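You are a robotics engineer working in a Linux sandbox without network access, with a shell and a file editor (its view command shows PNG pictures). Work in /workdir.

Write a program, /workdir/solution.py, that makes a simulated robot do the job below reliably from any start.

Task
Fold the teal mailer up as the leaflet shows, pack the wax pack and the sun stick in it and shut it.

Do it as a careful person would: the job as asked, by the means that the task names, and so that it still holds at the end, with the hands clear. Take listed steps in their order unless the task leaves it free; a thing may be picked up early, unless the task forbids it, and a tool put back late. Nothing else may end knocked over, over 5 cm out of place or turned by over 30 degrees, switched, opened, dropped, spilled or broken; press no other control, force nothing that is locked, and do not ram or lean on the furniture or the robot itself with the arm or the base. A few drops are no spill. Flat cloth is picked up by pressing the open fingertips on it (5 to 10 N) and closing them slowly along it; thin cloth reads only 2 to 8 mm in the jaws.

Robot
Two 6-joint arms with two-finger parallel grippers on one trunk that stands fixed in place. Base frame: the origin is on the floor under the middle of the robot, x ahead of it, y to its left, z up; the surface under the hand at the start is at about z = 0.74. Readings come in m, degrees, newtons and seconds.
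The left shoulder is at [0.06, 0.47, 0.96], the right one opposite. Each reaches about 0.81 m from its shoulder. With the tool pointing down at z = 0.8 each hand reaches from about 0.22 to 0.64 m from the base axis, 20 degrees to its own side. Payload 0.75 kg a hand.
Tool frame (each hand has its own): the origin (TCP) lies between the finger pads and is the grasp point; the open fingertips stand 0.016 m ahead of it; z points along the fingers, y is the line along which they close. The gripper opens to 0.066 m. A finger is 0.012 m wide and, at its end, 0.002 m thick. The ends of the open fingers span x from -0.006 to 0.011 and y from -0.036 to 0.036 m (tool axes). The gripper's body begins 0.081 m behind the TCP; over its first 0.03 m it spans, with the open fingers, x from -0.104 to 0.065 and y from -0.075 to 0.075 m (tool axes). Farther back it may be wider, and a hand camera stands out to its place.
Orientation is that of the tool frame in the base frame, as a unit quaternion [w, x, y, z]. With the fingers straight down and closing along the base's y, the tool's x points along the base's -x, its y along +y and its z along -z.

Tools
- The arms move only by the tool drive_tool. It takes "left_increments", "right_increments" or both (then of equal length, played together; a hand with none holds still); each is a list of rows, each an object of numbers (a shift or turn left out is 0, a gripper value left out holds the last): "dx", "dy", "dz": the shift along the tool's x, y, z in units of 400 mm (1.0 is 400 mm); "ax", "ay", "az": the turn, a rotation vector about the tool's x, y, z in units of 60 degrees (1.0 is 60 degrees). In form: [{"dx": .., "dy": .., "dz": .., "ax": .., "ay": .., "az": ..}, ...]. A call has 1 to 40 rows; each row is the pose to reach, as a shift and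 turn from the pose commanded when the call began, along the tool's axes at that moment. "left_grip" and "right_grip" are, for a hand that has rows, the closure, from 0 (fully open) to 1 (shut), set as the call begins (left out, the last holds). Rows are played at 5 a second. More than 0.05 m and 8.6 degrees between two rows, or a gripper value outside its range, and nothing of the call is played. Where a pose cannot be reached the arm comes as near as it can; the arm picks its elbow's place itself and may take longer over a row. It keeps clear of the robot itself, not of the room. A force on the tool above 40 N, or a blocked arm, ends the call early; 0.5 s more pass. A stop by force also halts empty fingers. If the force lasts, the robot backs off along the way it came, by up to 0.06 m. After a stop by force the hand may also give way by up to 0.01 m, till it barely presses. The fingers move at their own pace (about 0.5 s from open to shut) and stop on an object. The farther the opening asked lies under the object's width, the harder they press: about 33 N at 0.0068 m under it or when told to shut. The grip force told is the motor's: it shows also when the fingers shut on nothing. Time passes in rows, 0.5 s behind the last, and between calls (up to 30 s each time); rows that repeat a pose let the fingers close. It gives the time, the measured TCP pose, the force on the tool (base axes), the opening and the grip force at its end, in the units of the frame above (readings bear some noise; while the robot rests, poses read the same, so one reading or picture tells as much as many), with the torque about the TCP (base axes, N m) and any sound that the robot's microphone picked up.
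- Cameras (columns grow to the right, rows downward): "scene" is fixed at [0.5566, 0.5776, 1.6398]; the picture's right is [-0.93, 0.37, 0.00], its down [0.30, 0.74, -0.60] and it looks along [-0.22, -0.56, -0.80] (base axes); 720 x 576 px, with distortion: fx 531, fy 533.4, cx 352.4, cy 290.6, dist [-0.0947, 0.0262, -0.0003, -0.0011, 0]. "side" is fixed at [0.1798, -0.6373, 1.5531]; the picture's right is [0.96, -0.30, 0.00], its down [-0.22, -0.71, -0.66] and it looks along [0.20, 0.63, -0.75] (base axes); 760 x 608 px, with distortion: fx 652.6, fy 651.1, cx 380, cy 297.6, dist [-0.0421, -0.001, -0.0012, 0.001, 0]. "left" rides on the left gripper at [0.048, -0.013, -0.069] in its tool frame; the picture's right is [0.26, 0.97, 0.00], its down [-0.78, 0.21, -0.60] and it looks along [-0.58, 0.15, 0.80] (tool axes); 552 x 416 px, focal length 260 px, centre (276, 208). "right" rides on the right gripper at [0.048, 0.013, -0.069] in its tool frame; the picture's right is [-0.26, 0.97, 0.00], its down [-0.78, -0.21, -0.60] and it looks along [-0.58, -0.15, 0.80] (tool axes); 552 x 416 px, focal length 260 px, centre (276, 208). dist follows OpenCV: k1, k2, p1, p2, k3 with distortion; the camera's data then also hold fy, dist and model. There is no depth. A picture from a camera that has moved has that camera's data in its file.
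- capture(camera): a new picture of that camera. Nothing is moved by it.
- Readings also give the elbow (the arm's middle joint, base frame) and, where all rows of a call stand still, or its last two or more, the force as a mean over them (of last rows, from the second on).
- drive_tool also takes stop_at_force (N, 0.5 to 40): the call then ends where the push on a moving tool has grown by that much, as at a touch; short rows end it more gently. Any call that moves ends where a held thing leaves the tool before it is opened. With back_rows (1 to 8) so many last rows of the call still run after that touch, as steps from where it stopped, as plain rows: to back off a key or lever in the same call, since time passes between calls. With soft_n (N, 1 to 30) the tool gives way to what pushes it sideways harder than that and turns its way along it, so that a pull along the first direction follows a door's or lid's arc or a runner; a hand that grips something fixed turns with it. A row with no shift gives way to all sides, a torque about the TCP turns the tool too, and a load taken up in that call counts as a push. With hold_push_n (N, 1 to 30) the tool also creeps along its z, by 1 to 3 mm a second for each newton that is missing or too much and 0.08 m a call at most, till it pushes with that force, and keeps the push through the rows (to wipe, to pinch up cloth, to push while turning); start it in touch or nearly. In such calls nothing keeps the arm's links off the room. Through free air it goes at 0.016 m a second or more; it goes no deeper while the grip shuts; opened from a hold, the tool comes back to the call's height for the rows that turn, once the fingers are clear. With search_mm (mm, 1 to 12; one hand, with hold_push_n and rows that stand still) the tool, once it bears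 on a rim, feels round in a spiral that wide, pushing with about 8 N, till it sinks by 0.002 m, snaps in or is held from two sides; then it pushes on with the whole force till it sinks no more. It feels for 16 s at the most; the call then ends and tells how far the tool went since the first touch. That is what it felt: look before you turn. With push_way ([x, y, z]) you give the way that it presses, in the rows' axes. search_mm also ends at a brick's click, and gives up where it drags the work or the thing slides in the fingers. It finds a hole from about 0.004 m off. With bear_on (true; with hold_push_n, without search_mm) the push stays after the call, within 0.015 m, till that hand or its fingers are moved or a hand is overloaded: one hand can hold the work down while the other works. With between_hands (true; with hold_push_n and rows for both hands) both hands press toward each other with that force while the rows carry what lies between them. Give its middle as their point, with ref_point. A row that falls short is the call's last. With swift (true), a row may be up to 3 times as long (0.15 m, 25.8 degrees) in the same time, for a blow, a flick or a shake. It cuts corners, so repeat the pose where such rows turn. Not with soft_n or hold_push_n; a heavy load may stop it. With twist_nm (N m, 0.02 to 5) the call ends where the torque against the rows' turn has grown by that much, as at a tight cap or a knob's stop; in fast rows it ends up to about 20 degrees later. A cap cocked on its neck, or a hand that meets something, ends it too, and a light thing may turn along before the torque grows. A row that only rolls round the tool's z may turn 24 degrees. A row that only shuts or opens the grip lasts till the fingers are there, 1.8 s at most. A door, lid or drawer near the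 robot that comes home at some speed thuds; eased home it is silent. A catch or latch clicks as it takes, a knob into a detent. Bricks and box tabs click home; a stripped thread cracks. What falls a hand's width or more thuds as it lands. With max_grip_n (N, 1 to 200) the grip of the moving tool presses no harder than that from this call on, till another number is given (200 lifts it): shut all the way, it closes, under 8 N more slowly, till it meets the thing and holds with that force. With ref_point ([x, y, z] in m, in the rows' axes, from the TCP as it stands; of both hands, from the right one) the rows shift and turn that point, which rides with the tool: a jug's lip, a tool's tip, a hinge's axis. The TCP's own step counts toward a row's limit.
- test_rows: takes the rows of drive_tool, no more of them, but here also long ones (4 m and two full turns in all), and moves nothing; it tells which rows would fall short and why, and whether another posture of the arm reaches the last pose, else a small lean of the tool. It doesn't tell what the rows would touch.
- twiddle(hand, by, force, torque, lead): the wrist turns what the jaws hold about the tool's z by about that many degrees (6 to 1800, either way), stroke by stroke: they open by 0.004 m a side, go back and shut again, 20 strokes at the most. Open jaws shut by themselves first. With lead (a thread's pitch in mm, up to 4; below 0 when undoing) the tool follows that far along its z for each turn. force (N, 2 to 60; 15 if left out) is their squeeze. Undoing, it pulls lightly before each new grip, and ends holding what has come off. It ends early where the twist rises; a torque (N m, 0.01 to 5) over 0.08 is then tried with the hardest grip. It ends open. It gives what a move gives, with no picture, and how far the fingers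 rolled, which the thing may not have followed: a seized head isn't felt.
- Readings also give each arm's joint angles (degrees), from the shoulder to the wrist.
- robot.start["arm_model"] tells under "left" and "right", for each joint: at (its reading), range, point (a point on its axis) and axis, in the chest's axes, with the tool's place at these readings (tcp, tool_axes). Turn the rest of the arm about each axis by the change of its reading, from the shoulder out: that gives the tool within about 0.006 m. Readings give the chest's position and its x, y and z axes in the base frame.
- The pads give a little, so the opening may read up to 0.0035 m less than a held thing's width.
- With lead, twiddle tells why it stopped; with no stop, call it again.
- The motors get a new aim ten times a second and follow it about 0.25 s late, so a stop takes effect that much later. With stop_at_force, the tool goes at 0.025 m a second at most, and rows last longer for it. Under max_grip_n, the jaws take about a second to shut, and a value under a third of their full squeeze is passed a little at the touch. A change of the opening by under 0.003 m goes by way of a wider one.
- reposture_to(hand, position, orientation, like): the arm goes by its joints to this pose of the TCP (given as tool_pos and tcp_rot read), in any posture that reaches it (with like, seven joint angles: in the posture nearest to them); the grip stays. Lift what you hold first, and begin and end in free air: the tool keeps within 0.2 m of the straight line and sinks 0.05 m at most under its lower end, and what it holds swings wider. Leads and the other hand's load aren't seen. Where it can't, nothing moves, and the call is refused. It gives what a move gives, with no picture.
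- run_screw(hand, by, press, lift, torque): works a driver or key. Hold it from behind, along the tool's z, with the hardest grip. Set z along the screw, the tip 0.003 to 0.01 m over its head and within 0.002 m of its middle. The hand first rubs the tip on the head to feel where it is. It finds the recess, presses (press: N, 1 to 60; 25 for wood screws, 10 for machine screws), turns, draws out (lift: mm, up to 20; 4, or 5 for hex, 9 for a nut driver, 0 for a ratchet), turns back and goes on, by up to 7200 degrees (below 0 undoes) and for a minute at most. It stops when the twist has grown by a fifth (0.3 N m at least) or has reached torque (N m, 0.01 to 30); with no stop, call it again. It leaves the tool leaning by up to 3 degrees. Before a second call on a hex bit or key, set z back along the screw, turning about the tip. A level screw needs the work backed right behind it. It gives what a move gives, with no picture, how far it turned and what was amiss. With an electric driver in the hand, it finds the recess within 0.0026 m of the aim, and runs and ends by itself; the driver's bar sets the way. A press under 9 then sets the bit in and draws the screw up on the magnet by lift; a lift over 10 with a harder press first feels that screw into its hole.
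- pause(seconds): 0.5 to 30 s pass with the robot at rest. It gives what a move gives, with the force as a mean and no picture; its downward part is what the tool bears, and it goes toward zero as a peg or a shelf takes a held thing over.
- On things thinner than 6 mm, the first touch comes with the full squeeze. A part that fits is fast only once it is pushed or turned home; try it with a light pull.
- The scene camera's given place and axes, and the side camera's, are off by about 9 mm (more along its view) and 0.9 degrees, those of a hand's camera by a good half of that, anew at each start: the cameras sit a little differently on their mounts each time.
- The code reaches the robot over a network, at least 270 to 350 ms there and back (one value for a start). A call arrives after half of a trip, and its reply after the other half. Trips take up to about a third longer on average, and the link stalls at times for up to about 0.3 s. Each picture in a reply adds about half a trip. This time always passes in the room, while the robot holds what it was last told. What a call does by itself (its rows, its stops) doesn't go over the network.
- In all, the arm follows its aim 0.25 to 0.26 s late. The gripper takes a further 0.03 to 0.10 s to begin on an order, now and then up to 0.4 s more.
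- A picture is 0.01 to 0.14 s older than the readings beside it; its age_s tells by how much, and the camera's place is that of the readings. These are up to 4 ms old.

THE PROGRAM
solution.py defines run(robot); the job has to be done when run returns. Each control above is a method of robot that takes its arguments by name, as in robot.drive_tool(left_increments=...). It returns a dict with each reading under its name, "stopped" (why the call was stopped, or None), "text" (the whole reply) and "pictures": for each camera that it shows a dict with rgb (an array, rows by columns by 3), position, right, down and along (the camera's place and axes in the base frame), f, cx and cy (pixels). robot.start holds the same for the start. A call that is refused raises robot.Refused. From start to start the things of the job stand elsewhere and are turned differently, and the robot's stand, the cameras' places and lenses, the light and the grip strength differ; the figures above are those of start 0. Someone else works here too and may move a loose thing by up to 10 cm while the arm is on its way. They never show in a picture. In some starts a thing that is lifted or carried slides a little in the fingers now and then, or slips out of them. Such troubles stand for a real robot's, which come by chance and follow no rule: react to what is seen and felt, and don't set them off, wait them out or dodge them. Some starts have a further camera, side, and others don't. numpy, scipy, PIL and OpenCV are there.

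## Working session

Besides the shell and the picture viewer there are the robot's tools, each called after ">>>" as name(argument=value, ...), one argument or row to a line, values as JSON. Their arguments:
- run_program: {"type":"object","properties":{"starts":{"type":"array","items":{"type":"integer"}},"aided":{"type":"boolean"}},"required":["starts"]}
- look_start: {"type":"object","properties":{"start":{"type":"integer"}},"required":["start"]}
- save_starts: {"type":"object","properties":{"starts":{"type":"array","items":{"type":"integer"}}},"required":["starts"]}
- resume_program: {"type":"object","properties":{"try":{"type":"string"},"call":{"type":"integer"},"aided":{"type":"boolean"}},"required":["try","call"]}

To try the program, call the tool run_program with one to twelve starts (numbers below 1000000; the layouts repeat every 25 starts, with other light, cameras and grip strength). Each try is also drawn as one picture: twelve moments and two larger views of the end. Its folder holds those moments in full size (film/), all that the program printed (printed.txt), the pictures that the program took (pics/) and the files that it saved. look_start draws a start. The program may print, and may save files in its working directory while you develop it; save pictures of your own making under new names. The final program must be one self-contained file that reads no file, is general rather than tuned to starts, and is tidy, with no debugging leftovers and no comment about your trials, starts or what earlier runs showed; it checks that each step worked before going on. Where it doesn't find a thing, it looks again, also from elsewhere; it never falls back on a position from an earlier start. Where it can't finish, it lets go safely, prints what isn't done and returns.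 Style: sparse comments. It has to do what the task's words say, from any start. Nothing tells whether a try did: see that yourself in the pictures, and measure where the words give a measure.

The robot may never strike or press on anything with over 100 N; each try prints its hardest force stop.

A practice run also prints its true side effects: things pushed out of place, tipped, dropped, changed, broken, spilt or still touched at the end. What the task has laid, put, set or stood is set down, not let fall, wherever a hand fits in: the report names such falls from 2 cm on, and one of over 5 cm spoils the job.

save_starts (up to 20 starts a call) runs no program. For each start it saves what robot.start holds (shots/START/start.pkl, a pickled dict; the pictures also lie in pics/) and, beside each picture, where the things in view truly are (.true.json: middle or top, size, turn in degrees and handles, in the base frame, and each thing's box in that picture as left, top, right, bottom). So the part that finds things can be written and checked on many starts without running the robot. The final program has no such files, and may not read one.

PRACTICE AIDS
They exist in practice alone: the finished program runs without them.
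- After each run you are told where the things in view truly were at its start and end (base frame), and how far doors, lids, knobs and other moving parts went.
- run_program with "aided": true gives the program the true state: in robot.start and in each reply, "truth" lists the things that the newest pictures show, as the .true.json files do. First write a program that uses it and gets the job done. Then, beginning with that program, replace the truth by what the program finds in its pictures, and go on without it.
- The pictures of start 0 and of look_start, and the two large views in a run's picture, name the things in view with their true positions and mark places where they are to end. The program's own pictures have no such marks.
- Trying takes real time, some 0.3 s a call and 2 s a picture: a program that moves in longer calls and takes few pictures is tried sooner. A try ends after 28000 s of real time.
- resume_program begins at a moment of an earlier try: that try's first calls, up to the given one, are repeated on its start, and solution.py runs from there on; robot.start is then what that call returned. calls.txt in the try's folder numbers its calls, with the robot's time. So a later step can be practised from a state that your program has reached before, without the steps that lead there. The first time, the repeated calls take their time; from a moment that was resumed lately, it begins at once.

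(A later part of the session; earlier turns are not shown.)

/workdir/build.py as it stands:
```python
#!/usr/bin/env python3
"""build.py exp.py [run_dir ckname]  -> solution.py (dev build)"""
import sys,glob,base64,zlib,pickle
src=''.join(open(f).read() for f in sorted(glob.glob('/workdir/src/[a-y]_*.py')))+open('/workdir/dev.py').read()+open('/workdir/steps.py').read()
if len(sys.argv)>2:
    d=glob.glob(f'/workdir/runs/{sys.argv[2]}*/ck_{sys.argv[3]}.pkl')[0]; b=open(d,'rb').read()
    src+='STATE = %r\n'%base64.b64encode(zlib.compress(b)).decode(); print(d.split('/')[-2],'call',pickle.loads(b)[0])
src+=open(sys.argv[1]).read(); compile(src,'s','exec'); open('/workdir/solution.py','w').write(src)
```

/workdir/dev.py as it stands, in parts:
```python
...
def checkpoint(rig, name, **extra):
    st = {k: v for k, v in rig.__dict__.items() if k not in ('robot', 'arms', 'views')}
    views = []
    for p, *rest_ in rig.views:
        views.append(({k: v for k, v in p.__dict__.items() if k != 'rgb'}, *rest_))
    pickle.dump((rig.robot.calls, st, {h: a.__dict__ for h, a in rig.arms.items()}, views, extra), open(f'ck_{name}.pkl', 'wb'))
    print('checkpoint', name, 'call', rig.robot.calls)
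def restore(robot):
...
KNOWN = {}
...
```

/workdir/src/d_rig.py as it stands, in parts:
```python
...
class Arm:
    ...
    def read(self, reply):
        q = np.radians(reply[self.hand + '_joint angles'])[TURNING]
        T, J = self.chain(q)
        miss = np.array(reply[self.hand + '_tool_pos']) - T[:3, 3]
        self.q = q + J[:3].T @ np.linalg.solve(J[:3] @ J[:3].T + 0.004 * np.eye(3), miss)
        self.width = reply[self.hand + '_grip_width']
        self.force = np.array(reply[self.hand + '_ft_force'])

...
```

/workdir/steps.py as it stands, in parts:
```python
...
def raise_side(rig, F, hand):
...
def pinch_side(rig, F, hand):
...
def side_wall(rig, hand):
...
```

```bash
cd /workdir; cat steps.py
```

```text
BASE = on_table(0, 0, 0)
FLAT = (-100, 40, 0)
def yaw_of(F):
    return np.degrees(np.arctan2(F[1, 0], F[0, 0]))
def drag(rig, F, x, y, centre=45, spread=72, A=FLAT):
    c0 = place(F, [centre * MM, 0, 0])[:2] / MM; c1 = np.array([x + centre, y])
    rest_ = -yaw_of(F); strokes = max(1, np.ceil(abs(rest_) / 62)); angle = rest_ / strokes
    def spot(hand, t, z, push=0):
        a = angle * (t - (0.5 if centre else 1)); s = SIDES[hand]
        p = c0 + t * (c1 - c0) + s * spread * np.array([-sin(a), cos(a)])
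        return at(BASE, hand, (p[0], s * p[1], z), A, push=(0, 0, -push))
    rig.move(*[spot(h, 0, 60) for h in HANDS], speed=150)
    rig.move(*[[spot(h, 0, 10), spot(h, 0, 5), spot(h, 0, 5, 10)] for h in HANDS], speed=60)
    rig.move(*[[spot(h, t, 5, 10) for t in np.linspace(0.2, 1, 5)] for h in HANDS], speed=40, hold=1)
    rig.move(*[[spot(h, 1, 7), spot(h, 1, 60)] for h in HANDS], speed=60)
    if DRY: DRY[0] = on_table(x * MM, y * MM, yaw_of(F) + angle)
def hold(rig, F, hand, x, y, force=16, A=FLAT, high=40):
    rig.move(**{hand: [at(F, hand, (x, y, high), A), at(F, hand, (x, y, 9), A)]}, speed=120)
    rig.move(**{hand: [at(F, hand, (x, y, 5), A), at(F, hand, (x, y, 5), A, push=(0, 0, -force))]}, speed=30)
def let_go(rig, hand, up=40):
    T = rig.arms[hand].goal; z = np.zeros(3)
    rig.move(**{hand: [(shifted(T, 2 * MM * UP), z), (shifted(T, up * MM * UP), z)]}, speed=60)
def moment(t, length):
    return length * 0.0095 * (10 + min(t, 18 + 0.4 * t))
def wall_arc(F, hand, end, t, y, inward=0, extra=0):
    if end > 0:
        r, A = 63 + 42, (-85, np.interp(t, (0, 40), (58, 68)), np.interp(t, (10, 90), (-90, 0)))
    else:
        r, A = 47, (np.interp(t, (10, 60), (-90, -80)), np.interp(t, (10, 50), (58, 64)), -90)
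    f = moment(t, 160) / r + extra; n = 2 if end > 0 else 2 + 3 * sin(t)
    return at(F, hand, (end * (49 + r * cos(t) + n * sin(t)), y, max(2.5, 1.3 + r * sin(t) - n * cos(t))), A, 33, (-end * f * sin(t), -inward, f * cos(t)))
def lift_wall(rig, F, hand, end):
    A = (-90, 58, -90); x, edge, y = (160, 126, 70) if end > 0 else (-90, 125, 84)
    rig.move(**{hand: [at(F, hand, (x, edge + 20, 20), A, 33), at(F, hand, (x, edge + 8, 3), A, 33)]}); rig.settle(hand)
    rig.move(**{hand: [at(F, hand, (x, edge - 6, 2), A, 33), wall_arc(F, hand, end, 0, y, 1)]}, speed=30); show(rig, hand, F, 33, 'under')
    for ts in ((10, 20, 30), (45, 60, 75) if end > 0 else (45, 62)):
        rig.move(**{hand: [wall_arc(F, hand, end, t, y, 2 * (end < 0)) for t in ts]}, speed=50); show(rig, hand, F, 33, ts[-1])
    rig.move(**{hand: [wall_arc(F, hand, end, t, y, extra=-0.5) for t in ((60, 45, 28) if end > 0 else (40, 20))]}, speed=80); tell(rig, 'back', (hand, 'scene'))
def crease_wall(rig, F, hand, end):
    y = 67 if end > 0 else 62
    rig.move(**{hand: wall_arc(F, hand, end, 25 if end > 0 else 18, y)}, speed=60); show(rig, hand, F, 33, 'in')
    for ts in ((45, 60, 75), (90, 105, 120), (135, 148)):
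        rig.move(**{hand: [wall_arc(F, hand, end, t, y) for t in ts]}, speed=50); show(rig, hand, F, 33, ts[-1], (hand, 'side'))
    rig.move(**{hand: wall_arc(F, hand, end, 155, y, extra=2)}, speed=40, hold=8); show(rig, hand, F, 33, 155, (hand, 'side'))
    rig.move(**{hand: [wall_arc(F, hand, end, t, y) for t in (140, 120, 100, 85, 70, 60)] + [wall_arc(F, hand, end, 60, 150)]}, speed=100); tell(rig, 'back', (hand, 'side', 'scene'))
def wall(rig, end):
    F = true_frame(rig, ('scene',))
    rig.grip(left=66, right=0)
    x, hinge, length = (168, 72, 54) if end > 0 else (-75, 80, 45)
    hold(rig, F, 'right', x, 40, 18, (-90 if end > 0 else -105, 40, 0))
    crank(rig, F, 'left', (x, hinge), (0, 1), length, 60 if end > 0 else 40)
    checkpoint(rig, f'c{end}')
    wall2(rig, F, end)
def wall2(rig, F, end):
    let_go(rig, 'right', 15); hold(rig, F, 'right', -24, 15, 25, (-88, 27, 0), 20)
    F = true_frame(rig, ('left', 'scene'))
    lift_wall(rig, F, 'left', end)
    checkpoint(rig, f'l{end}')
def crank(rig, F, hand, hinge, way, length, top=55, A=(-90, 45, -90), width=66):
    way = np.array([*way, 0.0])
    def spot(r, z, inward=0, down=0):
        return at(F, hand, np.array([*hinge, z]) + r * way, A, -np.sign(A[2]) * width / 2, -inward * way - down * UP)
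    def arc(t, r, push=0):
        return spot(r * cos(t), 1.3 + r * sin(t), push * cos(t), push * sin(t))
    rig.move(**{hand: [spot(length + 12, 40), spot(length + 7, 7)]}, speed=120); rig.settle(hand)
    rig.move(**{hand: [spot(length + 5, 0.5), spot(length + 5, 0.5, 0, 6), spot(length, 1, 10, 5), arc(0, length, 8)]}, speed=15, hold=1)
    print('edge', tipof(rig, hand, F, -np.sign(A[2]) * width / 2))
    rig.move(**{hand: [arc(t, length, 7) for t in np.linspace(10, top, 6)]}, speed=25); tell(rig, 'cranked', (hand,))
    rig.move(**{hand: [arc(top - 10, length + 8), arc(top / 3, length + 10)]}, speed=40); tell(rig, 'released', (hand,))

def crease_front(rig):
    hand = 'left'; y = -15
    let_go(rig, 'right', 15)
    F = true_frame(rig, ('left', 'scene'))
    rig.move(left=[at(F, hand, (-92, 135, 14), (-88, 58, -90), 33), at(F, hand, (-92, 150, 60), (-88, 50, -90), 33)])
    hold(rig, F, 'right', -5, 143, 25, high=20)
    rig.grip(left=0); expect({'left': ['front']}, F=20, lfe=17)
    rig.move(left=[at(F, hand, (-90, 110, 80), (-45, 5, -45)), at(F, hand, (-112, y, 60), (0, 16, 0)), at(F, hand, (-118, y, 6), (0, 16, 0))]); rig.settle(hand)
    def arc(t, extra=0):
        f = moment(t, 160) / 50 + extra; u = np.array([-cos(t), 0, sin(t)]); n = np.array([sin(t), 0, cos(t)])
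        p = np.array([-49, y, 1.3]) + (63 * u - [6, 0, 17] if t < 85 else 47 * u - 5 * n)
        return at(F, hand, p, (0, np.interp(t, (20, 90), (16, 25)), 0), push=f * n - 3 * u * (t < 65))
    for ts in ((20, 35, 48, 60), (75, 90, 105, 120), (135, 146)):
        rig.move(left=[arc(t) for t in ts], speed=40); show(rig, hand, F, 0, ts[-1], (hand, 'side'))
    rig.move(left=arc(148, 4), speed=40, hold=8); show(rig, hand, F, 0, 150, (hand, 'side'))
    rig.move(left=[arc(t, -2) for t in (135, 115, 95, 75, 66)] + [at(F, hand, (-90, y, 90), (0, 16, 0))], speed=80); tell(rig, 'back', (hand, 'side', 'scene'))
    let_go(rig, 'right', 40)
IN = (0, 10, 180)
def fold_ear(rig, F, hand, end, t):
    u, n = np.array([end * cos(t), 0, sin(t)]), np.array([-end * sin(t), 0, cos(t)])
    def spot(inside, y, e=0, push=(0, 0, 0), r=17):
        if end > 0: A = (np.interp(e, (0, 45, 90, 140), (-90, -80, -68, -61)), 51, np.interp(e, (30, 90, 130), (-45, -65, -80)))
        else: A = (np.interp(e, (45, 90, 130, 162), (-82, -84, -92, -106)), 53, np.interp(e, (90, 130), (-28, -20)))
        return at(F, hand, np.maximum(np.array([end * 49, y, 1.3]) + r * u + inside * n, (-999, 0, 16)), A, 0, push)
    def arc(e):
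        s = np.interp(e, (60, 130), (33, 26))
        return spot(s * sin(e) - 1.3 * cos(e) - 5 * np.tanh(3 * cos(e)), 80 + s * cos(e) + 1.3 * sin(e), e, moment(e, 58) / s * (cos(e) * n - [0, sin(e), 0]))
    rig.move(**{hand: spot(10, 200, 0, r=70)}, spin=45)
    expect({hand: ['ear']})
    rig.move(**{hand: [spot(-22, 150, r=25), spot(-22, 115)]}); rig.settle(hand, within=2)
    for es in ((0, 20, 45, 70, 95), (120, 140), (155, 170 if end > 0 else 163)):
        rig.move(**{hand: [arc(e) for e in es]}, speed=40); show(rig, hand, F, 0, es[-1], (hand, OTHER[hand]))
    rig.move(**{hand: [arc(e) for e in (150, 120, 90)] + [spot(30, 150, 50, r=25), spot(20, 190, 50, r=90)]}, speed=80); tell(rig, 'out', (hand, 'scene'))
def hold_inside(rig, F, hand, force=22):
    rig.move(**{hand: at(F, hand, (-40, 200, 110), (-30, 10, 120))}, spin=45)
    rig.move(**{hand: at(F, hand, (-10, 120, 85), IN)}, spin=45)
    rig.grip(**{hand: 30}); hold(rig, F, hand, -3, 34, force, IN, 80)
def leave_inside(rig, F, hand):
    let_go(rig, hand, 80)
    rig.move(**{hand: at(F, hand, (-20, 200, 100), IN)})
def fold_ears(rig, hand):
    F, K = state(rig, 'scene', 'side'); other = OTHER[hand]
    rig.move(**{hand: at(F, hand, (-30, 200, 100), (-90, 40, -90))}, spin=45)
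    hold_inside(rig, F, other)
    for end in (1, -1):
        F, K = state(rig, hand, 'scene')
        fold_ear(rig, F, hand, end, K['B' if end > 0 else 'F'])
        expect(**{hand[0] + ('be' if end > 0 else 'fe'): 90})
    leave_inside(rig, F, other); rig.grip(**{other: 0})
def flap(o, t, i, r):
    """Point (y, z) on the inner wall's outer face, and the way in which it folds."""
    u = lambda a: np.array([cos(a), sin(a)])
    n = u(o + t + i + 90)
    return np.array([83.2, 1.3]) + 63.2 * u(o) + 6.8 * u(o + t) + r * u(o + t + i) - 1.3 * n, n
def nudge_front(rig, F, hand):
    A = (-80, 45, -90)
    rig.move(**{hand: [at(F, hand, (-95, 130, 80), A), at(F, hand, (-95, 60, 48), A)]})
    expect({hand: ['front']})
    rig.move(**{hand: [at(F, hand, (-56, 60, 50), A), at(F, hand, (-50, 60, 50), A)]}, speed=40); show(rig, hand, F, 0, 'nudge')
    rig.move(**{hand: [at(F, hand, (-85, 60, 50), A), at(F, hand, (-90, 150, 90), A)]}); expect(F=82)
def raise_side(rig, F, hand):
    A = (-88, 45, -90); x = -28; s = hand[0]
    def spot(y, z, push=(0, 0)):
        return at(F, hand, (x, y, z), A, 33, (0, *push))
    def arc(t, push=0, r=63.7):
        return spot(150 + r * cos(t), 1.3 + r * sin(t), (-push * cos(t), -push * sin(t)))
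    expect({hand: ['inner', 'top', 'outer']})
    rig.move(**{hand: [spot(226, 40), spot(221, 7)]}, speed=120); rig.settle(hand)
    rig.move(**{hand: [spot(219, 0.5), spot(219, 0.5, (0, -6)), spot(213.7, 1, (-10, -5)), arc(0, 8)]}, speed=15, hold=1); show(rig, hand, F, 33)
    rig.move(**{hand: [arc(t, 7) for t in (10, 20, 30, 40)] + [arc(48, 3, 60)]}, speed=25); show(rig, hand, F, 33, 'cranked')
    A = (-88, 52, -90)
    rig.move(**{hand: [arc(35, r=66), arc(20, r=66), spot(205, 6), spot(183, 5)]}, speed=50); show(rig, hand, F, 33, 'under')
    for ocs in (((5, 15, 20, 30), (20, 18, 22, 30)), ((40, 20, 22, 30), (60, 20, 22, 30), (82, 20, 22, 30))):
        rig.move(**{hand: [spot(*flap(*oc)[0], flap(*oc)[1]) for oc in ocs]}, speed=50); show(rig, hand, F, 33, str(ocs[-1]), (hand, 'scene'))
    rig.move(**{hand: [spot(120, 85), spot(200, 75)]}); tell(rig, 'released', (hand, 'scene'))
    expect(**{s + 'o': 45, s + 't': 10, s + 'i': 12})
ROLL = (0, 22, 180)
def roll_side(rig, F, hand, K):
    s = hand[0]; w = 36; x = -2
    def spot(y, z, push=(0, 0)):
        return at(F, hand, (x, y, z), ROLL, w / 2, (0, *push))
    o, t, i = K[s + 'o'], K[s + 't'], K[s + 'i']
    y, z = flap(o, t, i, 62)[0][0], flap(o, t, i, 15)[0][1]
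    rig.move(**{hand: [at(F, hand, (x - 20, y + 85, z + 30), ROLL), spot(y + 35, z)]}, spin=40, **{hand + '_grip': 1 - w / 66}); show(rig, hand, F, w / 2, 'before')
    for ocs in (((65, 15, 15, 18), (90, 25, 15, 18)), ((90, 50, 15, 18), (90, 75, 15, 18)), ((90, 88, 15, 19), (90, 88, 35, 24))):
        rig.move(**{hand: [spot(*flap(*oc)[0], 2 * flap(*oc)[1]) for oc in ocs]}, speed=30); show(rig, hand, F, w / 2, str(ocs[-1]), (hand,))
    rig.move(**{hand: spot(55, 34, (0, -2))}, speed=30); show(rig, hand, F, w / 2, 'down', (hand,))
def pinch_side(rig, F, hand):
    x = -2
    rig.grip(**{hand: 24})
    rig.move(**{hand: at(F, hand, (x, 78, 32), ROLL)}, speed=30); show(rig, hand, F, 0, 'w24')
    rig.drive({hand: [rig.arms[hand].command] * 8}, max_grip_n=10, **{hand + '_grip': 1}); show(rig, hand, F, 0, 'shut'); print(rig.arms[hand].width)
    rig.move(**{hand: at(F, hand, (x, 80, 24), ROLL, push=(0, 0, -12))}, speed=15); show(rig, hand, F, 0, 'dragged'); print(rig.arms[hand].width)
    rig.drive({hand: [rig.arms[hand].command] * 4}, max_grip_n=200, **{hand + '_grip': 1}); show(rig, hand, F, 0, 'hard'); print(rig.arms[hand].width)
    rig.grip(**{hand: 25}); tell(rig, 'open', (hand,))
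    rig.move(**{hand: [at(F, hand, (x, 80, 85), ROLL), at(F, hand, (-30, 150, 110), ROLL)]}); tell(rig, 'done', (hand, 'scene'))
CLAMP = (-90, 42, 180)
def clamp_front(rig, F, hand, t):
    x = -49 - 55 * cos(t)
    rig.move(**{hand: at(F, hand, (x - 10, 110, 110), CLAMP)}, spin=40, **{hand + '_grip': 0.5})
    expect({hand: ['front']})
    rig.move(**{hand: [at(F, hand, (x, 40, 80), CLAMP), at(F, hand, (x, 26, 49), CLAMP)]}, speed=60); rig.settle(hand)
    rig.grip(**{hand: 0}); expect(F=90); show(rig, hand, F, 0, 'clamped'); print(rig.arms[hand].width)
    T, _ = at(F, hand, (x, 26, 49), CLAMP)
    rig.move(**{hand: (T, -10 * UP)}); show(rig, hand, F, 0, 'pressed')
def unclamp(rig, F, hand):
    rig.move(**{hand: (rig.arms[hand].goal, 0 * UP)}); rig.grip(**{hand: 30})
    rig.move(**{hand: [at(F, hand, (-52, 45, 85), CLAMP), at(F, hand, (-60, 150, 110), CLAMP)]})
def side_wall(rig, hand):
    other = OTHER[hand]; F, K = state(rig, 'scene', 'side')
    rig.move(**{hand: at(F, hand, (-30, 240, 90), (-88, 45, -90))}, spin=40, **{hand + '_grip': 0})
    clamp_front(rig, F, other, K['F'])
    F, K = state(rig, 'scene', other)
    if K['B'] < 82: nudge_back(rig, F, hand); rig.grip(**{hand: 66})
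    checkpoint(rig, hand[0] + 'n')
    raise_side(rig, F, hand); checkpoint(rig, hand[0] + 'a')
    F, K = state(rig, 'scene', hand, other)
    roll_side(rig, F, hand, K); checkpoint(rig, hand[0] + 'b')
    expect(**{hand[0] + k: v for k, v in dict(o=90, t=62, i=62).items()})
    pinch_side(rig, F, hand)
    expect(**{hand[0] + k: 90 for k in 'oti'})
    unclamp(rig, F, other)
def nudge_back(rig, F, hand):
    A = (-112, 50, -90)
    spot = lambda x, y, z: at(F, hand, (x, y, z), A)
    rig.move(**{hand: [spot(115, 170, 70), spot(90, 70, 48)]}, **{hand + '_grip': 1}); expect({hand: ['back']})
    rig.move(**{hand: spot(55, 70, 48)}, speed=40); show(rig, hand, F, 0, 'nudge', (hand,))
    rig.move(**{hand: [spot(90, 70, 48), spot(110, 170, 70), spot(80, 250, 100)]}); tell(rig, 'nudged', (hand, 'scene')); expect({hand: ['inner', 'outer', 'top']}, B=84)
```

```bash
cd /workdir; cat dev.py src/e_survey.py
```

```text
# ---- development only ----
import pickle, base64, zlib, time
np.set_printoptions(precision=1, suppress=True, linewidth=170)
SHORT = {'front wall': 'F', 'back wall': 'B', 'lid': 'Lid', 'tuck flap': 'Tk'}
for _h in HANDS:
    for _n, _k in (('front ear', 'fe'), ('back ear', 'be'), ('outer wall', 'o'), ('wall top', 't'), ('inner wall', 'i'), ('lid wing', 'w')):
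        SHORT[_h + ' ' + _n] = _h[0] + _k
class Spy:
    def __init__(s, robot, calls=0):
        s.robot = robot; s.start = robot.start; s.Refused = robot.Refused; s.calls = calls; s.truth = robot.start.get('truth'); s.last = None
    def __getattr__(s, name):
        def call(**kw):
            r = getattr(s.robot, name)(**kw); s.calls += 1
            if r.get('truth') and name == 'capture': s.truth = r['truth']
            if name != 'capture':
                s.last = r
                if r['text'].split('\n')[0][:5] != 'clock' and (s.calls in VERBOSE or any(k in r['text'] for k in ('short', 'commanded', 'reach'))): print('   TEXT', s.calls, r['text'][:r['text'].find('clock')][:400])
                if s.calls in VERBOSE: print(r['text'][:900], {k: v for k, v in r.items() if k not in ('text', 'pictures', 'truth')}.keys())
                for l in r['text'].split('\n'):
                    if any(k in l.lower() for k in ('click', 'sound', 'thud', 'crack', 'heard')): print('   SOUND', l, [k for k in r if 'sound' in k or 'hear' in k])
            return r
        return call
def true_state(rig, cams=('scene',)):
    T = {}
    for c in cams:
        rig.look(c)
        for t in rig.robot.truth or []: T[t['name']] = t
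    return T
def tell(rig, tag='', cams=('scene',)):
    T = true_state(rig, cams); m = T.get('teal mailer')
    a = {SHORT[n[12:]]: t['now'] for n, t in T.items() if 'now' in t}
    print(f'[{rig.robot.calls}] {tag}:', ' '.join(f'{k}={a[k]:.0f}' for k in SHORT.values() if k in a and abs(a[k]) > 2.6),
          '|', (np.array(m['centre']) * 1000, wrap(m['yaw'] + 90), m['tilt']) if m else '', '?' + ','.join(k for k in SHORT.values() if k not in a) if SHOW_HIDDEN else '')
    return a
SHOW_HIDDEN = False
VERBOSE = []
def tipof(rig, hand, frame, finger=0.0):
    return place(inv(frame) @ rig.arms[hand].now, TIP + [0, SIDES[hand] * finger * MM, 0]) / MM * [1, SIDES[hand], 1]
def checkpoint(rig, name, **extra):
    st = {k: v for k, v in rig.__dict__.items() if k not in ('robot', 'arms', 'views')}
    views = []
    for p, *rest_ in rig.views:
        views.append(({k: v for k, v in p.__dict__.items() if k != 'rgb'}, *rest_))
    pickle.dump((rig.robot.calls, st, {h: a.__dict__ for h, a in rig.arms.items()}, views, extra), open(f'ck_{name}.pkl', 'wb'))
    print('checkpoint', name, 'call', rig.robot.calls)
def restore(robot):
    calls, st, arms, views, extra = pickle.loads(zlib.decompress(base64.b64decode(STATE)))
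    rig = Rig.__new__(Rig); rig.__dict__.update(st); rig.robot = Spy(robot, calls); rig.arms = {}; rig.views = []
    for h, d in arms.items():
        rig.arms[h] = Arm.__new__(Arm); rig.arms[h].__dict__.update({'push': np.zeros(3), **d})
    for d, *rest_ in views:
        p = Picture.__new__(Picture); p.__dict__.update(d); rig.views.append((p, *rest_))
    return rig, extra

def true_frame(rig, cams=('scene',)):
    m = true_state(rig, cams)['teal mailer']
    return on_table(m['centre'][0], m['centre'][1], m['yaw'] + 90)
DRY = None
def show(rig, hand, F, finger=0.0, tag='', cams=None):
    a = rig.arms[hand]; s = [1, SIDES[hand], 1]
    goal = place(inv(F) @ a.goal, TIP + [0, SIDES[hand] * finger * MM, 0]) / MM * s
    print('   tip', tipof(rig, hand, F, finger), 'miss', tipof(rig, hand, F, finger) - goal, 'f', np.round(a.force @ F[:3, :3] * s))
    o = rig.arms[OTHER[hand]]
    if np.any(o.push) and 0: print('      holder', tipof(rig, o.hand, F), 'f', np.round(o.force), 'lag', np.degrees(o.command - o.q))
    if tag != '': tell(rig, tag, cams or (hand,))
def expect(*a, **k): pass
KNOWN = {}
def state(rig, *cams):
    T = true_state(rig, cams or ('scene',)); m = T.get('teal mailer')
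    KNOWN.update({SHORT[n[12:]]: t['now'] for n, t in T.items() if 'now' in t})
    if m: KNOWN['frame'] = on_table(m['centre'][0], m['centre'][1], m['yaw'] + 90)
    return KNOWN['frame'], KNOWN
def pointing(heading, tilt, roll=0.0):
    """Tool axes: fingers `tilt` degrees off straight down toward `heading`; at roll 0 the jaws are level."""
    return (turn(UP * np.radians(heading)) @ turn([0, -np.radians(tilt), 0])
            @ np.diag([-1.0, 1, -1]) @ turn(UP * np.radians(roll)))


def at(frame, hand, point, angles, finger=0.0, push=(0, 0, 0)):
    """Tool pose with the fingertip at `point` (mm), and its push; given for the left hand, mirrored for the right.

    `finger` is how far (mm) along the jaws' line the tip in question stands from their middle.
    """
    s = SIDES[hand]
    R = pointing(s * angles[0], angles[1], s * angles[2])
    return (frame @ pose(np.array(point) * [1, s, 1] * MM - R @ (TIP + [0, s * finger * MM, 0]), R),
            frame[:3, :3] @ (np.array(push) * [1, s, 1]))


def rest(hand):
    return at(on_table(0, 0, 0), hand, (270, 430, 230), (0, 0, 0))


SURVEY = (((-40, 80, 190), (0, 5, 0)), ((-70, 60, 110), (0, 25, 30)), ((-20, 110, 90), (-90, 15, 0)),
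          ((0, 170, 60), (-100, 40, 0)), ((-20, 150, 70), (-100, 45, -80)), ((20, 100, 80), (-125, 30, -70)),
          ((-60, 120, 70), (-80, 15, -100)))


def note_view(rig, picture, coarse=False):
    """Adds a picture of the flat blank, as it lies now, to the calibration."""
    blank = on_table(*rig.blanks[-1])
    if coarse:
        blank = find_blank([picture], rig.blanks[-1][2])[0]
    seen, weight, count = view_of_blank(picture, blank)
    if count >= 50:
        rig.views.append((picture, len(rig.blanks) - 1, seen, weight))
    return count


def survey(rig):
    rig.grip(left=66, right=66, rows=1)
    rig.move(rest('left'), rest('right'), speed=200, spin=40)
    pictures = [rig.look(name) for name in rig.fixed]
    blank, score = find_blank(pictures[:1])
    rig.blanks.append(np.r_[blank[:2, 3], np.degrees(twist(blank)[5])])
    for picture in pictures:
        note_view(rig, picture, True)
    for hand, arm in rig.arms.items():
        for i, (point, angles) in enumerate(SURVEY):
            rig.move(**{hand: at(on_table(*rig.blanks[-1][:2], 0), hand, point, angles)}, speed=200, spin=40, hold=1)
            picture = rig.look(hand)
            mount = camera_on_hand(picture, arm.mount, arm.width)
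            if mount is not None:
                arm.mount_errors.append(mount)
            count = note_view(rig, picture, i == 0)
            misfits = rig.calibrate()
            print(hand, count, misfits[-1].round(1))
        rig.move(**{hand: rest(hand)}, speed=200, spin=40)
    print(misfits.round(1))
```

```bash
cd /workdir; cat > x15.py <<'E'
def run(robot):
    rig, _ = restore(robot)
    KNOWN.update(F=69, B=62, ro=0, rt=0, ri=0, lo=0, lt=0, li=0)
    side_wall(rig, 'right')
    checkpoint(rig, 's1')
E
python3 - <<'E'
import re
s=open('steps.py').read()
s=s.replace("""    raise_side(rig, F, hand); checkpoint(rig, hand[0] + 'a')
""","""    raise_side(rig, F, hand); checkpoint(rig, hand[0] + 'a')
    K.update({hand[0] + 'o': 45, hand[0] + 't': 10, hand[0] + 'i': 12})
""")
s=s.replace("""def pinch_side(rig, F, hand):
    x = -2""","""def pinch_side(rig, F, hand):
    x = 1""")
open('steps.py','w').write(s)
E
./build.py x15.py 034 e2; cat src/c_sight.py; cat dry.py clear.py mm.py
```

```text
034_start6 call 267
class Picture:
    def __init__(self, camera, data):
        self.camera = camera
        self.rgb = cv2.GaussianBlur(data['rgb'].astype(np.float32), (0, 0), 0.7)
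        self.focal = np.array([data['f'], data.get('fy', data['f'])])
        self.centre = np.array([data['cx'], data['cy']])
        self.dist = data.get('dist')
        u, _, v = np.linalg.svd(np.column_stack([data['right'], data['down'], data['along']]))
        self.told = pose(data['position'], u @ v)
        self.pose = self.told
        self.joints = None

    def project(self, P, C=None):
        C = self.pose if C is None else C
        q = (P - C[:3, 3]) @ C[:3, :3]
        xy = np.clip(q[..., :2] / np.maximum(q[..., 2:], 1e-4), -1.5, 1.5)
        if self.dist is not None:
            k1, k2, p1, p2, k3 = self.dist
            x, y = xy[..., 0], xy[..., 1]
            r2 = x * x + y * y
            k = 1 + r2 * (k1 + r2 * (k2 + r2 * k3))
            xy = np.stack([x * k + 2 * p1 * x * y + p2 * (r2 + 2 * x * x),
                           y * k + 2 * p2 * x * y + p1 * (r2 + 2 * y * y)], -1)
        return xy * self.focal + self.centre

    def sample(self, uv):
        uv = uv.astype(np.float32)
        return cv2.remap(self.rgb, uv[..., 0], uv[..., 1], cv2.INTER_LINEAR, borderValue=0)

    def top_view(self, x, y, z=TABLE, frame=np.eye(4)):
        X, Y = np.meshgrid(x, y)
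        return self.sample(self.project(place(frame, np.stack([X, Y, np.full_like(X, z)], -1))))

    def normals(self, P, along, outward, C=None):
        """Pixels of points on edges, and the unit normals there that point outward."""
        uv = self.project(P, C)
        t = self.project(P + MM * along, C) - uv
        n = np.c_[t[:, 1], -t[:, 0]] / (np.linalg.norm(t, axis=1, keepdims=True) + 1e-9)
        return uv, n * np.sign(np.sum(n * (self.project(P + MM * outward, C) - uv), 1))[:, None]

    def edges(self, uv, n, reach, level, inside, outside):
        """Along each normal, the nearest place where `level` falls from an inside to an outside colour."""
        k = 6
        s = np.arange(-reach - 4, reach + 4.1, 0.5)
        rgb = self.sample(uv[:, None] + n[:, None] * s[None, :, None])
        d = level(rgb)
        high, low = d[:, :-2 * k], d[:, 2 * k:]
        e = d[:, k:-k] - (high + low) / 2
        good = inside(rgb[:, :-2 * k]) & outside(rgb[:, 2 * k:])
        good &= d[:, k - 2:-k - 2] - d[:, k + 2:-k + 2] > 0.35 * (high - low)
        at = s[k:-k - 1] + 0.5 * e[:, :-1] / np.maximum(e[:, :-1] - e[:, 1:], 1e-6)
        cost = np.where(good[:, :-1] & (e[:, :-1] > 0) & (e[:, 1:] <= 0), np.abs(at), 1e3)
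        i, j = np.arange(len(uv)), cost.argmin(1)
        return uv + n * at[i, j, None], cost[i, j] <= reach


def greenness(rgb):
    return rgb[..., 1] - rgb[..., 0]


def is_teal(rgb):
    r, g, b = np.moveaxis(rgb, -1, 0)
    return (g - r > 0.13 * (g + r) + 1) & (b < 1.25 * g)


def is_warm(rgb):
    r, g, b = np.moveaxis(rgb, -1, 0)
    return (r - g > 0.03 * (g + r)) & (r > 55) & (r > 1.15 * b)


def soft(residual, scale):
    return np.sign(residual) * scale * np.sqrt(np.log1p((residual / scale) ** 2))


def find_blank(pictures, near=None):
    """Rough pose of the flat blank, by matching its shape in top views of the table."""
    cell = 4 * MM
    x, y = np.arange(-0.15, 0.95, cell), np.arange(-0.65, 0.65, cell)
    votes = np.zeros((len(y), len(x)), np.float32)
    for picture in pictures:
        view = picture.top_view(x, y)
        votes += is_teal(view).astype(np.float32) - is_warm(view)
    grid = np.arange(-70, 71) * cell
    shape = flat_mask(grid, grid).astype(np.float32)
    shape = 1.6 * shape - 0.6 * cv2.dilate(shape, np.ones((13, 13)))
    best = (-np.inf, None)
    for yaw in np.arange(-180, 180, 3.0) if near is None else near + np.arange(-15, 16, 1.5):
        turned = cv2.warpAffine(shape, cv2.getRotationMatrix2D((70, 70), -yaw, 1), shape.shape)
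        _, score, _, (col, row) = cv2.minMaxLoc(cv2.matchTemplate(votes, turned, cv2.TM_CCORR))
        if score > best[0]:
            best = (score, on_table(x[col + 70], y[row + 70], yaw))
    return best[1], best[0] / np.sum(shape > 0)


def view_of_blank(picture, blank, reaches=(24, 14, 8, 4, 3)):
    """The camera's pose in the flat blank's frame, its weight matrix and the number of edge points."""
    P, N = RIM_POINT[RIM_CUT], RIM_NORMAL[RIM_CUT]
    start, v = inv(blank) @ picture.pose, np.zeros(6)
    P = P + np.outer(np.sum(N * (start[:3, 3] - P), 1) < 0, UP) * 0.7 * MM
    for reach in reaches:
        uv, n = picture.normals(P, np.cross(UP, N), N, start @ nudge(v))
        seen, ok = picture.edges(uv, n, reach, greenness, is_teal, is_warm)

        def misfit(v):
            r = np.sum((picture.project(P[ok], start @ nudge(v)) - seen[ok]) * n[ok], 1)
            return np.r_[0.5 * soft(r, max(0.7, reach / 5)), v[:3] / 0.02, v[3:] / 0.08]
        fit = least_squares(misfit, v, x_scale=0.01, max_nfev=12)
        v = fit.x
    spread = inv(fit.jac.T @ fit.jac) + np.diag([0.3 * MM] * 3 + [0.001] * 3) ** 2
    return start @ nudge(v), np.linalg.cholesky(inv(spread)).T, int(np.sum(np.abs(fit.fun[:-6]) < 0.45))


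def finger_edges(width):
    """Points, directions and outward sides of the fingertips' silhouette, in the tool frame."""
    a, b = np.array([8.84, 0.16, 17.0]) * MM, np.array([-1.37, 0.0, 17.0]) * MM
    back, inner = np.array([0.18, 0.48, -1]), np.array([-0.35, 0.09, -1])
    rows = [(a + t * back, back, [1, 0.5, 0.5]) for t in np.linspace(0.003, 0.028, 12)]
    rows += [(b + t * inner, inner, [-1, -0.5, 0.3]) for t in np.linspace(0.003, 0.04, 12)]
    rows += [(a + t * (b - a), unit(b - a), [0, -0.5, 1]) for t in np.linspace(0.25, 0.75, 6)]
    P, along, outward = (np.array(column, float) for column in zip(*rows))
    return [np.vstack([A, A * [1, -1, 1]]) for A in (P + [0, width / 2, 0], along, outward)]


def camera_on_hand(picture, mount, width):
    """The hand camera's true pose in the tool frame, from the open fingertips that it sees."""
    P, along, outward = finger_edges(width)
    v = np.zeros(6)
    for reach in (45, 35, 25, 15, 10, 6, 4, 3):
        uv, n = picture.normals(P, along, outward, mount @ nudge(v))
        seen, ok = picture.edges(uv, n, reach, lambda c: -c[..., 1],
                                 lambda c: c[..., 1] < 55, lambda c: c[..., 1] > 65)

        def misfit(v):
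            r = np.sum((picture.project(P[ok], mount @ nudge(v)) - seen[ok]) * n[ok], 1)
            return np.r_[0.7 * soft(r, max(1, reach / 4)), v[:3] / [0.003, 0.003, 0.007], v[3:] / 0.005]
        fit = least_squares(misfit, v, x_scale=0.01, max_nfev=12)
        v = fit.x
    return v if np.sum(np.abs(fit.fun[:-6]) < 0.5) >= 0.75 * len(P) else None


#!/usr/bin/env python3
"""Kinematic dry run of solution.py: reach, joint limits, singularity, table/platform/hand clearance."""
import sys, numpy as np, itertools
ns = {}; exec(open('/workdir/solution.py').read(), ns)
place, MM, TIP = ns['place'], ns['MM'], ns['TIP']
def box(x, y, z, step=7):
    return np.array(list(itertools.product(*[np.linspace(a, b, max(2, int(abs(b - a) / step) + 1)) for a, b in (x, y, z)])))
def cloud(hand, w):
    s = 1 if hand == 'left' else -1; P = {}
    F = []
    for z in np.linspace(12, -72, 18):
        t = min(1, (17 - z) / 62)
        for x in np.linspace(-1.4 - 23.6 * t, 8.8 + 21.2 * t, 2 + int(7 * t)):
            for y in np.linspace(5.4 * t, 2 + 28 * t, 2 + int(2 * t)): F += [(x, w / 2 + y, z), (x, -w / 2 - y, z)]
    P['finger'] = np.array(F); P['rail'] = box((-20, 30), (-77, 77), (-98, -72)); P['body'] = box((-25, 30), (-35, 35), (-190, -98))
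    P['cam'] = box((40, 68), (-s * 13 - 12, -s * 13 + 12), (-92, -68)); P['stalk'] = box((-110, -60), (-22, 22), (-135, -90))
    return np.vstack(list(P.values())) * MM, np.concatenate([[k] * len(v) for k, v in P.items()])
from scipy.spatial import cKDTree
import cv2
def card_points():
    out = {}
    for n, (*_, o) in ns['PANELS'].items():
        c = np.float32(o[:, :2] / MM); lo, hi = c.min(0), c.max(0)
        P = [(x, y) for x in np.arange(lo[0], hi[0], 5) for y in np.arange(lo[1], hi[1], 5) if cv2.pointPolygonTest(c, (float(x), float(y)), False) >= 0]
        P += [a + t * (b - a) for a, b in zip(c, np.roll(c, -1, 0)) for t in np.arange(0, 1, 4 / np.linalg.norm(b - a))]
        out[n] = np.c_[np.array(P), np.full(len(P), 1.3)] * MM
    return out
CP = card_points(); FOLDS = {}; TOUCH = {}
LONG = {'F': 'front', 'B': 'back', 'Lid': 'lid', 'Tk': 'tuck', **{h[0] + k: f'{h} {n}' for h in ('left', 'right') for k, n in dict(fe='front ear', be='back ear', o='outer', t='top', i='inner', w='wing').items()}}
def expect(touch=None, **folds):
    FOLDS.update({LONG.get(k, k): v for k, v in folds.items()})
    if touch is not None: TOUCH.clear(); TOUCH.update(touch)
ns['expect'] = expect
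def drive(self, paths, **o):
    T = ns['panel_poses'](FOLDS); card = np.vstack([place(frame[0] @ T[n], P) for n, P in CP.items()]); label = np.concatenate([[n] * len(P) for n, P in CP.items()])
    up = card[:, 2] > 0.748; trees = {}
    for h in self.arms:
        use = up & np.array([not any(k in n for k in TOUCH.get(h, ())) for n in label]); trees[h] = (cKDTree(card[use]), label[use]) if use.any() else None
    self.robot.calls += (len(next(iter(paths.values()))) + 39) // 40
    for h in self.arms:
        if h + '_grip' in o: self.arms[h].width = 0.066 * (1 - o[h + '_grip'])
    W = {}; C = {h: cloud(h, a.width / MM) for h, a in self.arms.items()}
    def worst(k, v, info, lim):
        if v < lim and (k not in W or v < W[k][0]): W[k] = (round(float(v), 1), info)
    n = len(next(iter(paths.values())))
    for i in range(n):
        pts = {}
        for h, a in self.arms.items():
            if h in paths:
                q = paths[h][i] - a.strain(a.aimed, a.push) * (i == n - 1); q = q if i == n - 1 or not np.any(np.abs(a.push) > 8) else a.aimed
                worst(h + ' qstep', -np.degrees(np.abs(q - a.q).max()), i, -25); a.q = q
                m = np.degrees(np.minimum(q - a.range[:, 0], a.range[:, 1] - q)); worst(h + ' limit', m.min(), (int(m.argmin()), np.degrees(q).round()), 4)
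                worst(h + ' singular', abs(np.degrees(q[4])), np.degrees(q).round(), 18)
            P = pts[h] = place(a.now, C[h][0]); names = C[h][1]
            if h in paths:
                d = np.where(names == 'finger', 1, P[:, 2] - 0.74); worst(h + ' table', d.min() / MM, names[d.argmin()], 4)
                d = np.maximum(P[:, 0] - 0.178, P[:, 2] - 0.835); worst(h + ' platform', d.min() / MM, names[d.argmin()], 12)
                if trees[h]:
                    d, j = trees[h][0].query(P, distance_upper_bound=0.007)
                    for k in np.nonzero(d < 0.007)[0]: worst(f'{h[0]}:{names[k]}-{trees[h][1][j[k]]}', d[k] / MM, i, 7)
        d, j = cKDTree(pts['left']).query(pts['right']); worst('hands', d.min() / MM, (C['left'][1][j[d.argmin()]], C['right'][1][d.argmin()]), 25)
    for h in paths: self.arms[h].q = self.arms[h].aimed.copy()
    if W:
        f = sys._getframe(1)
        while f.f_code.co_name in ('move', 'grip', 'settle'): f = f.f_back
        print(f'  !{f.f_code.co_name}:{f.f_lineno}', '; '.join(f'{k} {v[0]} {v[1]}' for k, v in W.items()).replace('np.str_', ''))
    return {'stopped': None}
ns['Rig'].drive = drive
ns['tell'] = lambda rig, tag='', *a, **k: {}
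ns['checkpoint'] = lambda *a, **k: None
ns['Rig'].look = lambda *a: None
frame = [ns['on_table'](*map(float, sys.argv[1:4]))]
ns['true_frame'] = lambda rig, *a: frame[0]
ns['DRY'] = frame
ns['state'] = lambda rig, *a: (frame[0], {k: FOLDS.get(v, 0) for k, v in LONG.items()})
class R:
    start = {}; Refused = Exception
    def pause(self, **k): return {}
expect(**{k: float(v) for k, v in (a.split('=') for a in sys.argv[4:])})
ns['run'](R())
"""Clearance helpers for pose searches."""
import sys; sys.argv = sys.argv[:1] + ['0.4', '0', '0']
src = open('/workdir/dry.py').read()
exec(src[:src.index('def drive(')])
globals().update({k: v for k, v in ns.items() if not k.startswith('__') and k not in ('expect',)})
RIG, _ = ns['restore'](type('R', (), dict(start={}, Refused=Exception))())
def card(names, **folds):
    T = panel_poses({LONG.get(k, k): v for k, v in folds.items()})
    return cKDTree(np.vstack([place(T[n], P) for n, P in CP.items() if any(k in n for k in names)]) / MM)
I = np.eye(4)
CL = {w: cloud('left', w) for w in (0, 20, 30, 40, 52, 66)}
def pts(point, A, w=0, finger=0):
    return place(at(I, 'left', point, A, finger)[0], CL[w][0]) / MM, CL[w][1]
def joints(point, A, finger=0, x=0.40):
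    arm = RIG.arms['left']
    try: return np.degrees(arm.solve(at(on_table(x, 0, 0), 'left', point, A, finger)[0], np.radians([-40, 30, 110, -60, 40, -40.])))
    except Trouble: return None
#!/usr/bin/env python3
"""mm.py run n [cols] [width] [pattern] [skip]: last n pictures; fixed-camera ones are cropped round the mailer."""
import sys,glob,json,cv2,numpy as np
run=sorted(glob.glob(f'/workdir/runs/{sys.argv[1]}*'))[-1]; a=sys.argv[2:]+[None]*5
n=int(a[0]); cols=int(a[1] or 4); W=int(a[2] or 400); pat=a[3] or ''; skip=int(a[4] or 0)
fs=[f for f in sorted(glob.glob(run+'/pics/*.png'),key=lambda f:int(f.split('/')[-1].split('_')[0])) if any(p in f.split('/')[-1] for p in pat.split(','))]; fs=fs[len(fs)-n-skip:len(fs)-skip] if len(fs)>=n+skip else fs
T=[]
for f in fs:
    im=cv2.imread(f); name=f.split('/')[-1][:-4]
    if 'scene' in name or 'side' in name:
        d=json.load(open(f[:-4]+'.json')); p=np.array([0.39,0,0.8])-d['position']; z=p@d['along']
        c=np.array([p@d['right'],p@d['down']])/z*d['f']+[d['cx'],d['cy']]; w=0.56/z*d['f']
        M=np.array([[W/w,0,W/2-c[0]*W/w],[0,W/w,W*3/8-c[1]*W/w]]); im=cv2.warpAffine(im,M,(W,W*3//4),flags=cv2.INTER_CUBIC)
    else: im=cv2.resize(im,(W,W*3//4),interpolation=cv2.INTER_AREA)
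    im=np.uint8(255*(im/255.)**0.7); cv2.putText(im,name,(2,12),0,0.45,(0,255,255),1); T.append(im)
while len(T)%cols: T.append(T[0]*0)
cv2.imwrite('/workdir/tmp/m.png',np.vstack([np.hstack(T[i:i+cols]) for i in range(0,len(T),cols)]))
```

>>> resume_program(
  try="runs/034_start6",
  call=267,
  aided=true,
)

```text
start 6: the program ran to its end; ended at 541 s after 67 calls; force stops 0; side effects: none; picture: runs/036_start6/film.png
truly, at the start (base frame, m): teal mailer middle [0.37, 0.003, 0.741], turned -113.0 degrees; wax pack middle [0.418, 0.376, 0.75], turned -17.0 degrees; teal mailer inside top [0.373, 0.001, 0.743], turned -113.0 degrees; sun stick middle [0.482, -0.311, 0.749], turned -20.0 degrees; teal mailer right outer wall middle [0.325, -0.103, 0.741], turned to -0.0 degrees (shut 90.0, open 0.0); teal mailer right wall top middle [0.312, -0.135, 0.741], turned to -0.0 degrees (shut 90.0, open 0.0); teal mailer right back ear middle [0.403, -0.121, 0.741], turned to 0.0 degrees (shut 90.0, open 0.0); teal mailer right inner wall middle [0.298, -0.167, 0.741], turned to -0.0 degrees (shut 90.0, open 0.0); teal mailer right front ear middle [0.258, -0.06, 0.741], turned to -0.0 degrees (shut 90.0, open 0.0); teal mailer back wall middle [0.444, -0.029, 0.741], turned to -0.0 degrees (shut 90.0, open 0.0); teal mailer right lid wing middle [0.479, -0.147, 0.741], turned to 0.0 degrees (shut 90.0, open 0.0); teal mailer front wall middle [0.296, 0.034, 0.741], turned to 0.0 degrees (shut 90.0, open 0.0); teal mailer left front ear middle [0.336, 0.127, 0.741], turned to -0.0 degrees (shut 90.0, open 0.0); teal mailer lid middle [0.517, -0.059, 0.741], turned to -0.0 degrees (shut 90.0, open 0.0); teal mailer left outer wall middle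 [0.414, 0.109, 0.741], turned to -0.0 degrees (shut 90.0, open 0.0); teal mailer left wall top middle [0.428, 0.141, 0.741], turned to -0.0 degrees (shut 90.0, open 0.0)
truly, at the end (base frame, m): teal mailer middle [0.393, 0.0, 0.741], turned -93.0 degrees; wax pack middle [0.418, 0.376, 0.75], turned -17.0 degrees; teal mailer inside top [0.397, -0.001, 0.743], turned -93.0 degrees; sun stick middle [0.482, -0.311, 0.749], turned -20.0 degrees; teal mailer right lid wing middle [0.446, -0.099, 0.851], turned to 1.4 degrees (shut 90.0, open 0.0); teal mailer right front ear middle [0.355, -0.081, 0.774], turned to 81.5 degrees (shut 90.0, open 0.0); teal mailer left front ear middle [0.365, 0.082, 0.774], turned to 86.8 degrees (shut 90.0, open 0.0); teal mailer right inner wall middle [0.381, -0.183, 0.748], turned to 5.4 degrees (shut 90.0, open 0.0); teal mailer right wall top middle [0.383, -0.15, 0.742], turned to 5.4 degrees (shut 90.0, open 0.0); teal mailer right back ear middle [0.42, -0.083, 0.774], turned to 87.7 degrees (shut 90.0, open 0.0); teal mailer right outer wall middle [0.386, -0.115, 0.742], turned to 0.0 degrees (shut 90.0, open 0.0); teal mailer left inner wall middle [0.404, 0.183, 0.743], turned to 0.9 degrees (shut 90.0, open 0.0); teal mailer left wall top middle [0.402, 0.149, 0.742], turned to 0.9 degrees (shut 90.0, open 0.0); teal mailer left lid wing middle [0.454, 0.09, 0.851], turned to 11.3 degrees (shut 90.0, open 0.0); teal mailer left outer wall middle [0.4, 0.114, 0.742], turned to 0.4 degrees (shut 90.0, open 0.0); teal mailer left back ear middle [0.429, 0.077, 0.774], turned to 91.9 degrees (shut 90.0, open 0.0)
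truly, parts that move: teal mailer right outer wall turns from 90 (shut) to 0 (open) degrees: -0 at the start, -0.1 to 0.2 on the way, 0 at the end; teal mailer right wall top turns from 90 (shut) to 0 (open) degrees: -0 at the start, -0 to 22.8 on the way, 5.4 at the end; teal mailer right back ear turns from 90 (shut) to 0 (open) degrees: 0 at the start, 0 to 93.3 on the way, 87.7 at the end; teal mailer right inner wall turns from 90 (shut) to 0 (open) degrees: -0 at the start, -0 to 22.3 on the way, 5.4 at the end; teal mailer right front ear turns from 90 (shut) to 0 (open) degrees: -0 at the start, -0 to 90.5 on the way, 81.5 at the end; teal mailer back wall turns from 90 (shut) to 0 (open) degrees: -0 at the start, -0 to 90.2 on the way, 81.8 at the end; teal mailer right lid wing turns from 90 (shut) to 0 (open) degrees: 0 at the start, -1.2 to 1.6 on the way, 1.4 at the end; teal mailer front wall turns from 90 (shut) to 0 (open) degrees: 0 at the start, 0 to 89.7 on the way, 81.2 at the end
p [-27.8 181.1   5.8] miss [ 0.2 -1.9  0.8] f [-4.  5.  4.]
[294] under: F=89 B=83 Lid=6 lfe=87 lbe=92 lw=11 rfe=84 rbe=93 | (array([393.,   1., 742.]), -3.0, 0) 
   tip [-29.7 160.2  54.8] miss [-1.7 -3.8  2.3] f [-0.  2. -5.]
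[297] (20, 18, 22, 30): F=89 B=83 Lid=6 lfe=87 lbe=92 rfe=84 rbe=93 rt=5 ri=5 | (array([393.,   1., 741.]), -3.0, 0) 
   tip [-31.1  75.1  94.5] miss [-3.1  0.2 -1.7] f [-5.  7.  1.]
[300] (82, 20, 22, 30): F=89 B=83 Lid=6 lfe=87 lbe=92 lw=11 rfe=84 rbe=93 | (array([393.,   1., 742.]), -3.0, 0) 
[303] released: F=89 B=83 Lid=6 lfe=87 lbe=92 lw=11 rfe=84 rt=5 ri=5 | (array([393.,   1., 742.]), -3.0, 0) 
checkpoint ra call 303
   tip [ -2.4 202.8  62.9] miss [-0.4 -0.4  0. ] f [-3.  5.  2.]
[309] before: F=89 B=83 Lid=6 lfe=87 lbe=92 lw=11 rfe=84 rt=5 ri=5 | (array([393.,   1., 742.]), -3.0, 0) 
   tip [-4.6 68.4 83. ] miss [-2.6 -1.3 -2.3] f [-3.  7.  1.]
[311] (90, 25, 15, 18): F=89 B=83 Lid=6 lfe=87 lbe=92 lw=11 rfe=84 rbe=93 rt=5 | (array([393.,   1., 742.]), -3.0, 0) 
   tip [-2.3 60.6 63. ] miss [-0.3  2.  -4.5] f [-4.  8.  3.]
[313] (90, 75, 15, 18): F=89 B=83 Lid=6 lfe=87 lbe=92 rfe=84 rbe=93 rt=5 ri=5 | (array([393.,   1., 742.]), -3.0, 0) 
   tip [-1.1 59.2 49. ] miss [ 0.9  3.6 -3.7] f [-3.  6.  2.]
[315] (90, 88, 35, 24): F=89 B=83 Lid=6 lfe=87 lbe=92 rfe=84 rbe=93 rt=5 ri=5 | (array([393.,   1., 742.]), -3.0, 0) 
   tip [-3.  56.9 30.3] miss [-1.   1.9 -3.7] f [-1.  3.  3.]
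[317] down: F=89 B=83 Lid=6 lfe=87 lbe=92 rfe=84 rbe=93 rt=5 ri=5 | (array([393.,   1., 742.]), -3.0, 0) 
checkpoint rb call 317
   tip [ 2.4 78.5 29.8] miss [ 1.4  0.5 -2.2] f [  4. -10.  -4.]
[320] w24: F=89 B=83 Lid=6 lfe=87 lbe=92 rfe=84 rbe=93 rt=5 ri=5 | (array([393.,   1., 742.]), -3.0, 0) 
   tip [ 2.1 79.8 29.9] miss [ 1.1  1.8 -2.1] f [ 2. -7.  0.]
[322] shut: F=89 B=83 Lid=6 lfe=87 lbe=92 rfe=89 rbe=89 rt=5 ri=5 | (array([393.,   1., 742.]), -3.0, 0) 
0.0025
   tip [ 0.7 78.1 24. ] miss [-0.3 -1.9  0. ] f [-0. -1. 17.]
[324] dragged: F=88 B=89 Lid=6 lfe=87 lbe=92 rfe=89 rbe=90 rt=5 ri=5 | (array([393.,   1., 741.]), -3.0, 0) 
0.0028
   tip [ 0.6 80.2 22.1] miss [-0.4  0.2 -1.9] f [-2.  2. 15.]
[326] hard: F=88 B=90 Lid=6 lfe=87 lbe=92 rfe=88 rbe=89 rt=5 ri=5 | (array([393.,   1., 741.]), -3.0, 0) 
0.0023
[328] open: F=88 B=83 Lid=6 lfe=87 lbe=92 rfe=82 rbe=89 rt=5 ri=5 | (array([393.,   1., 742.]), -4.0, 0) 
[331] done: F=88 B=83 Lid=6 lfe=87 lbe=92 lw=11 rfe=82 rbe=88 rt=5 ri=5 | (array([393.,   1., 741.]), -4.0, 0) 
checkpoint s1 call 334
```

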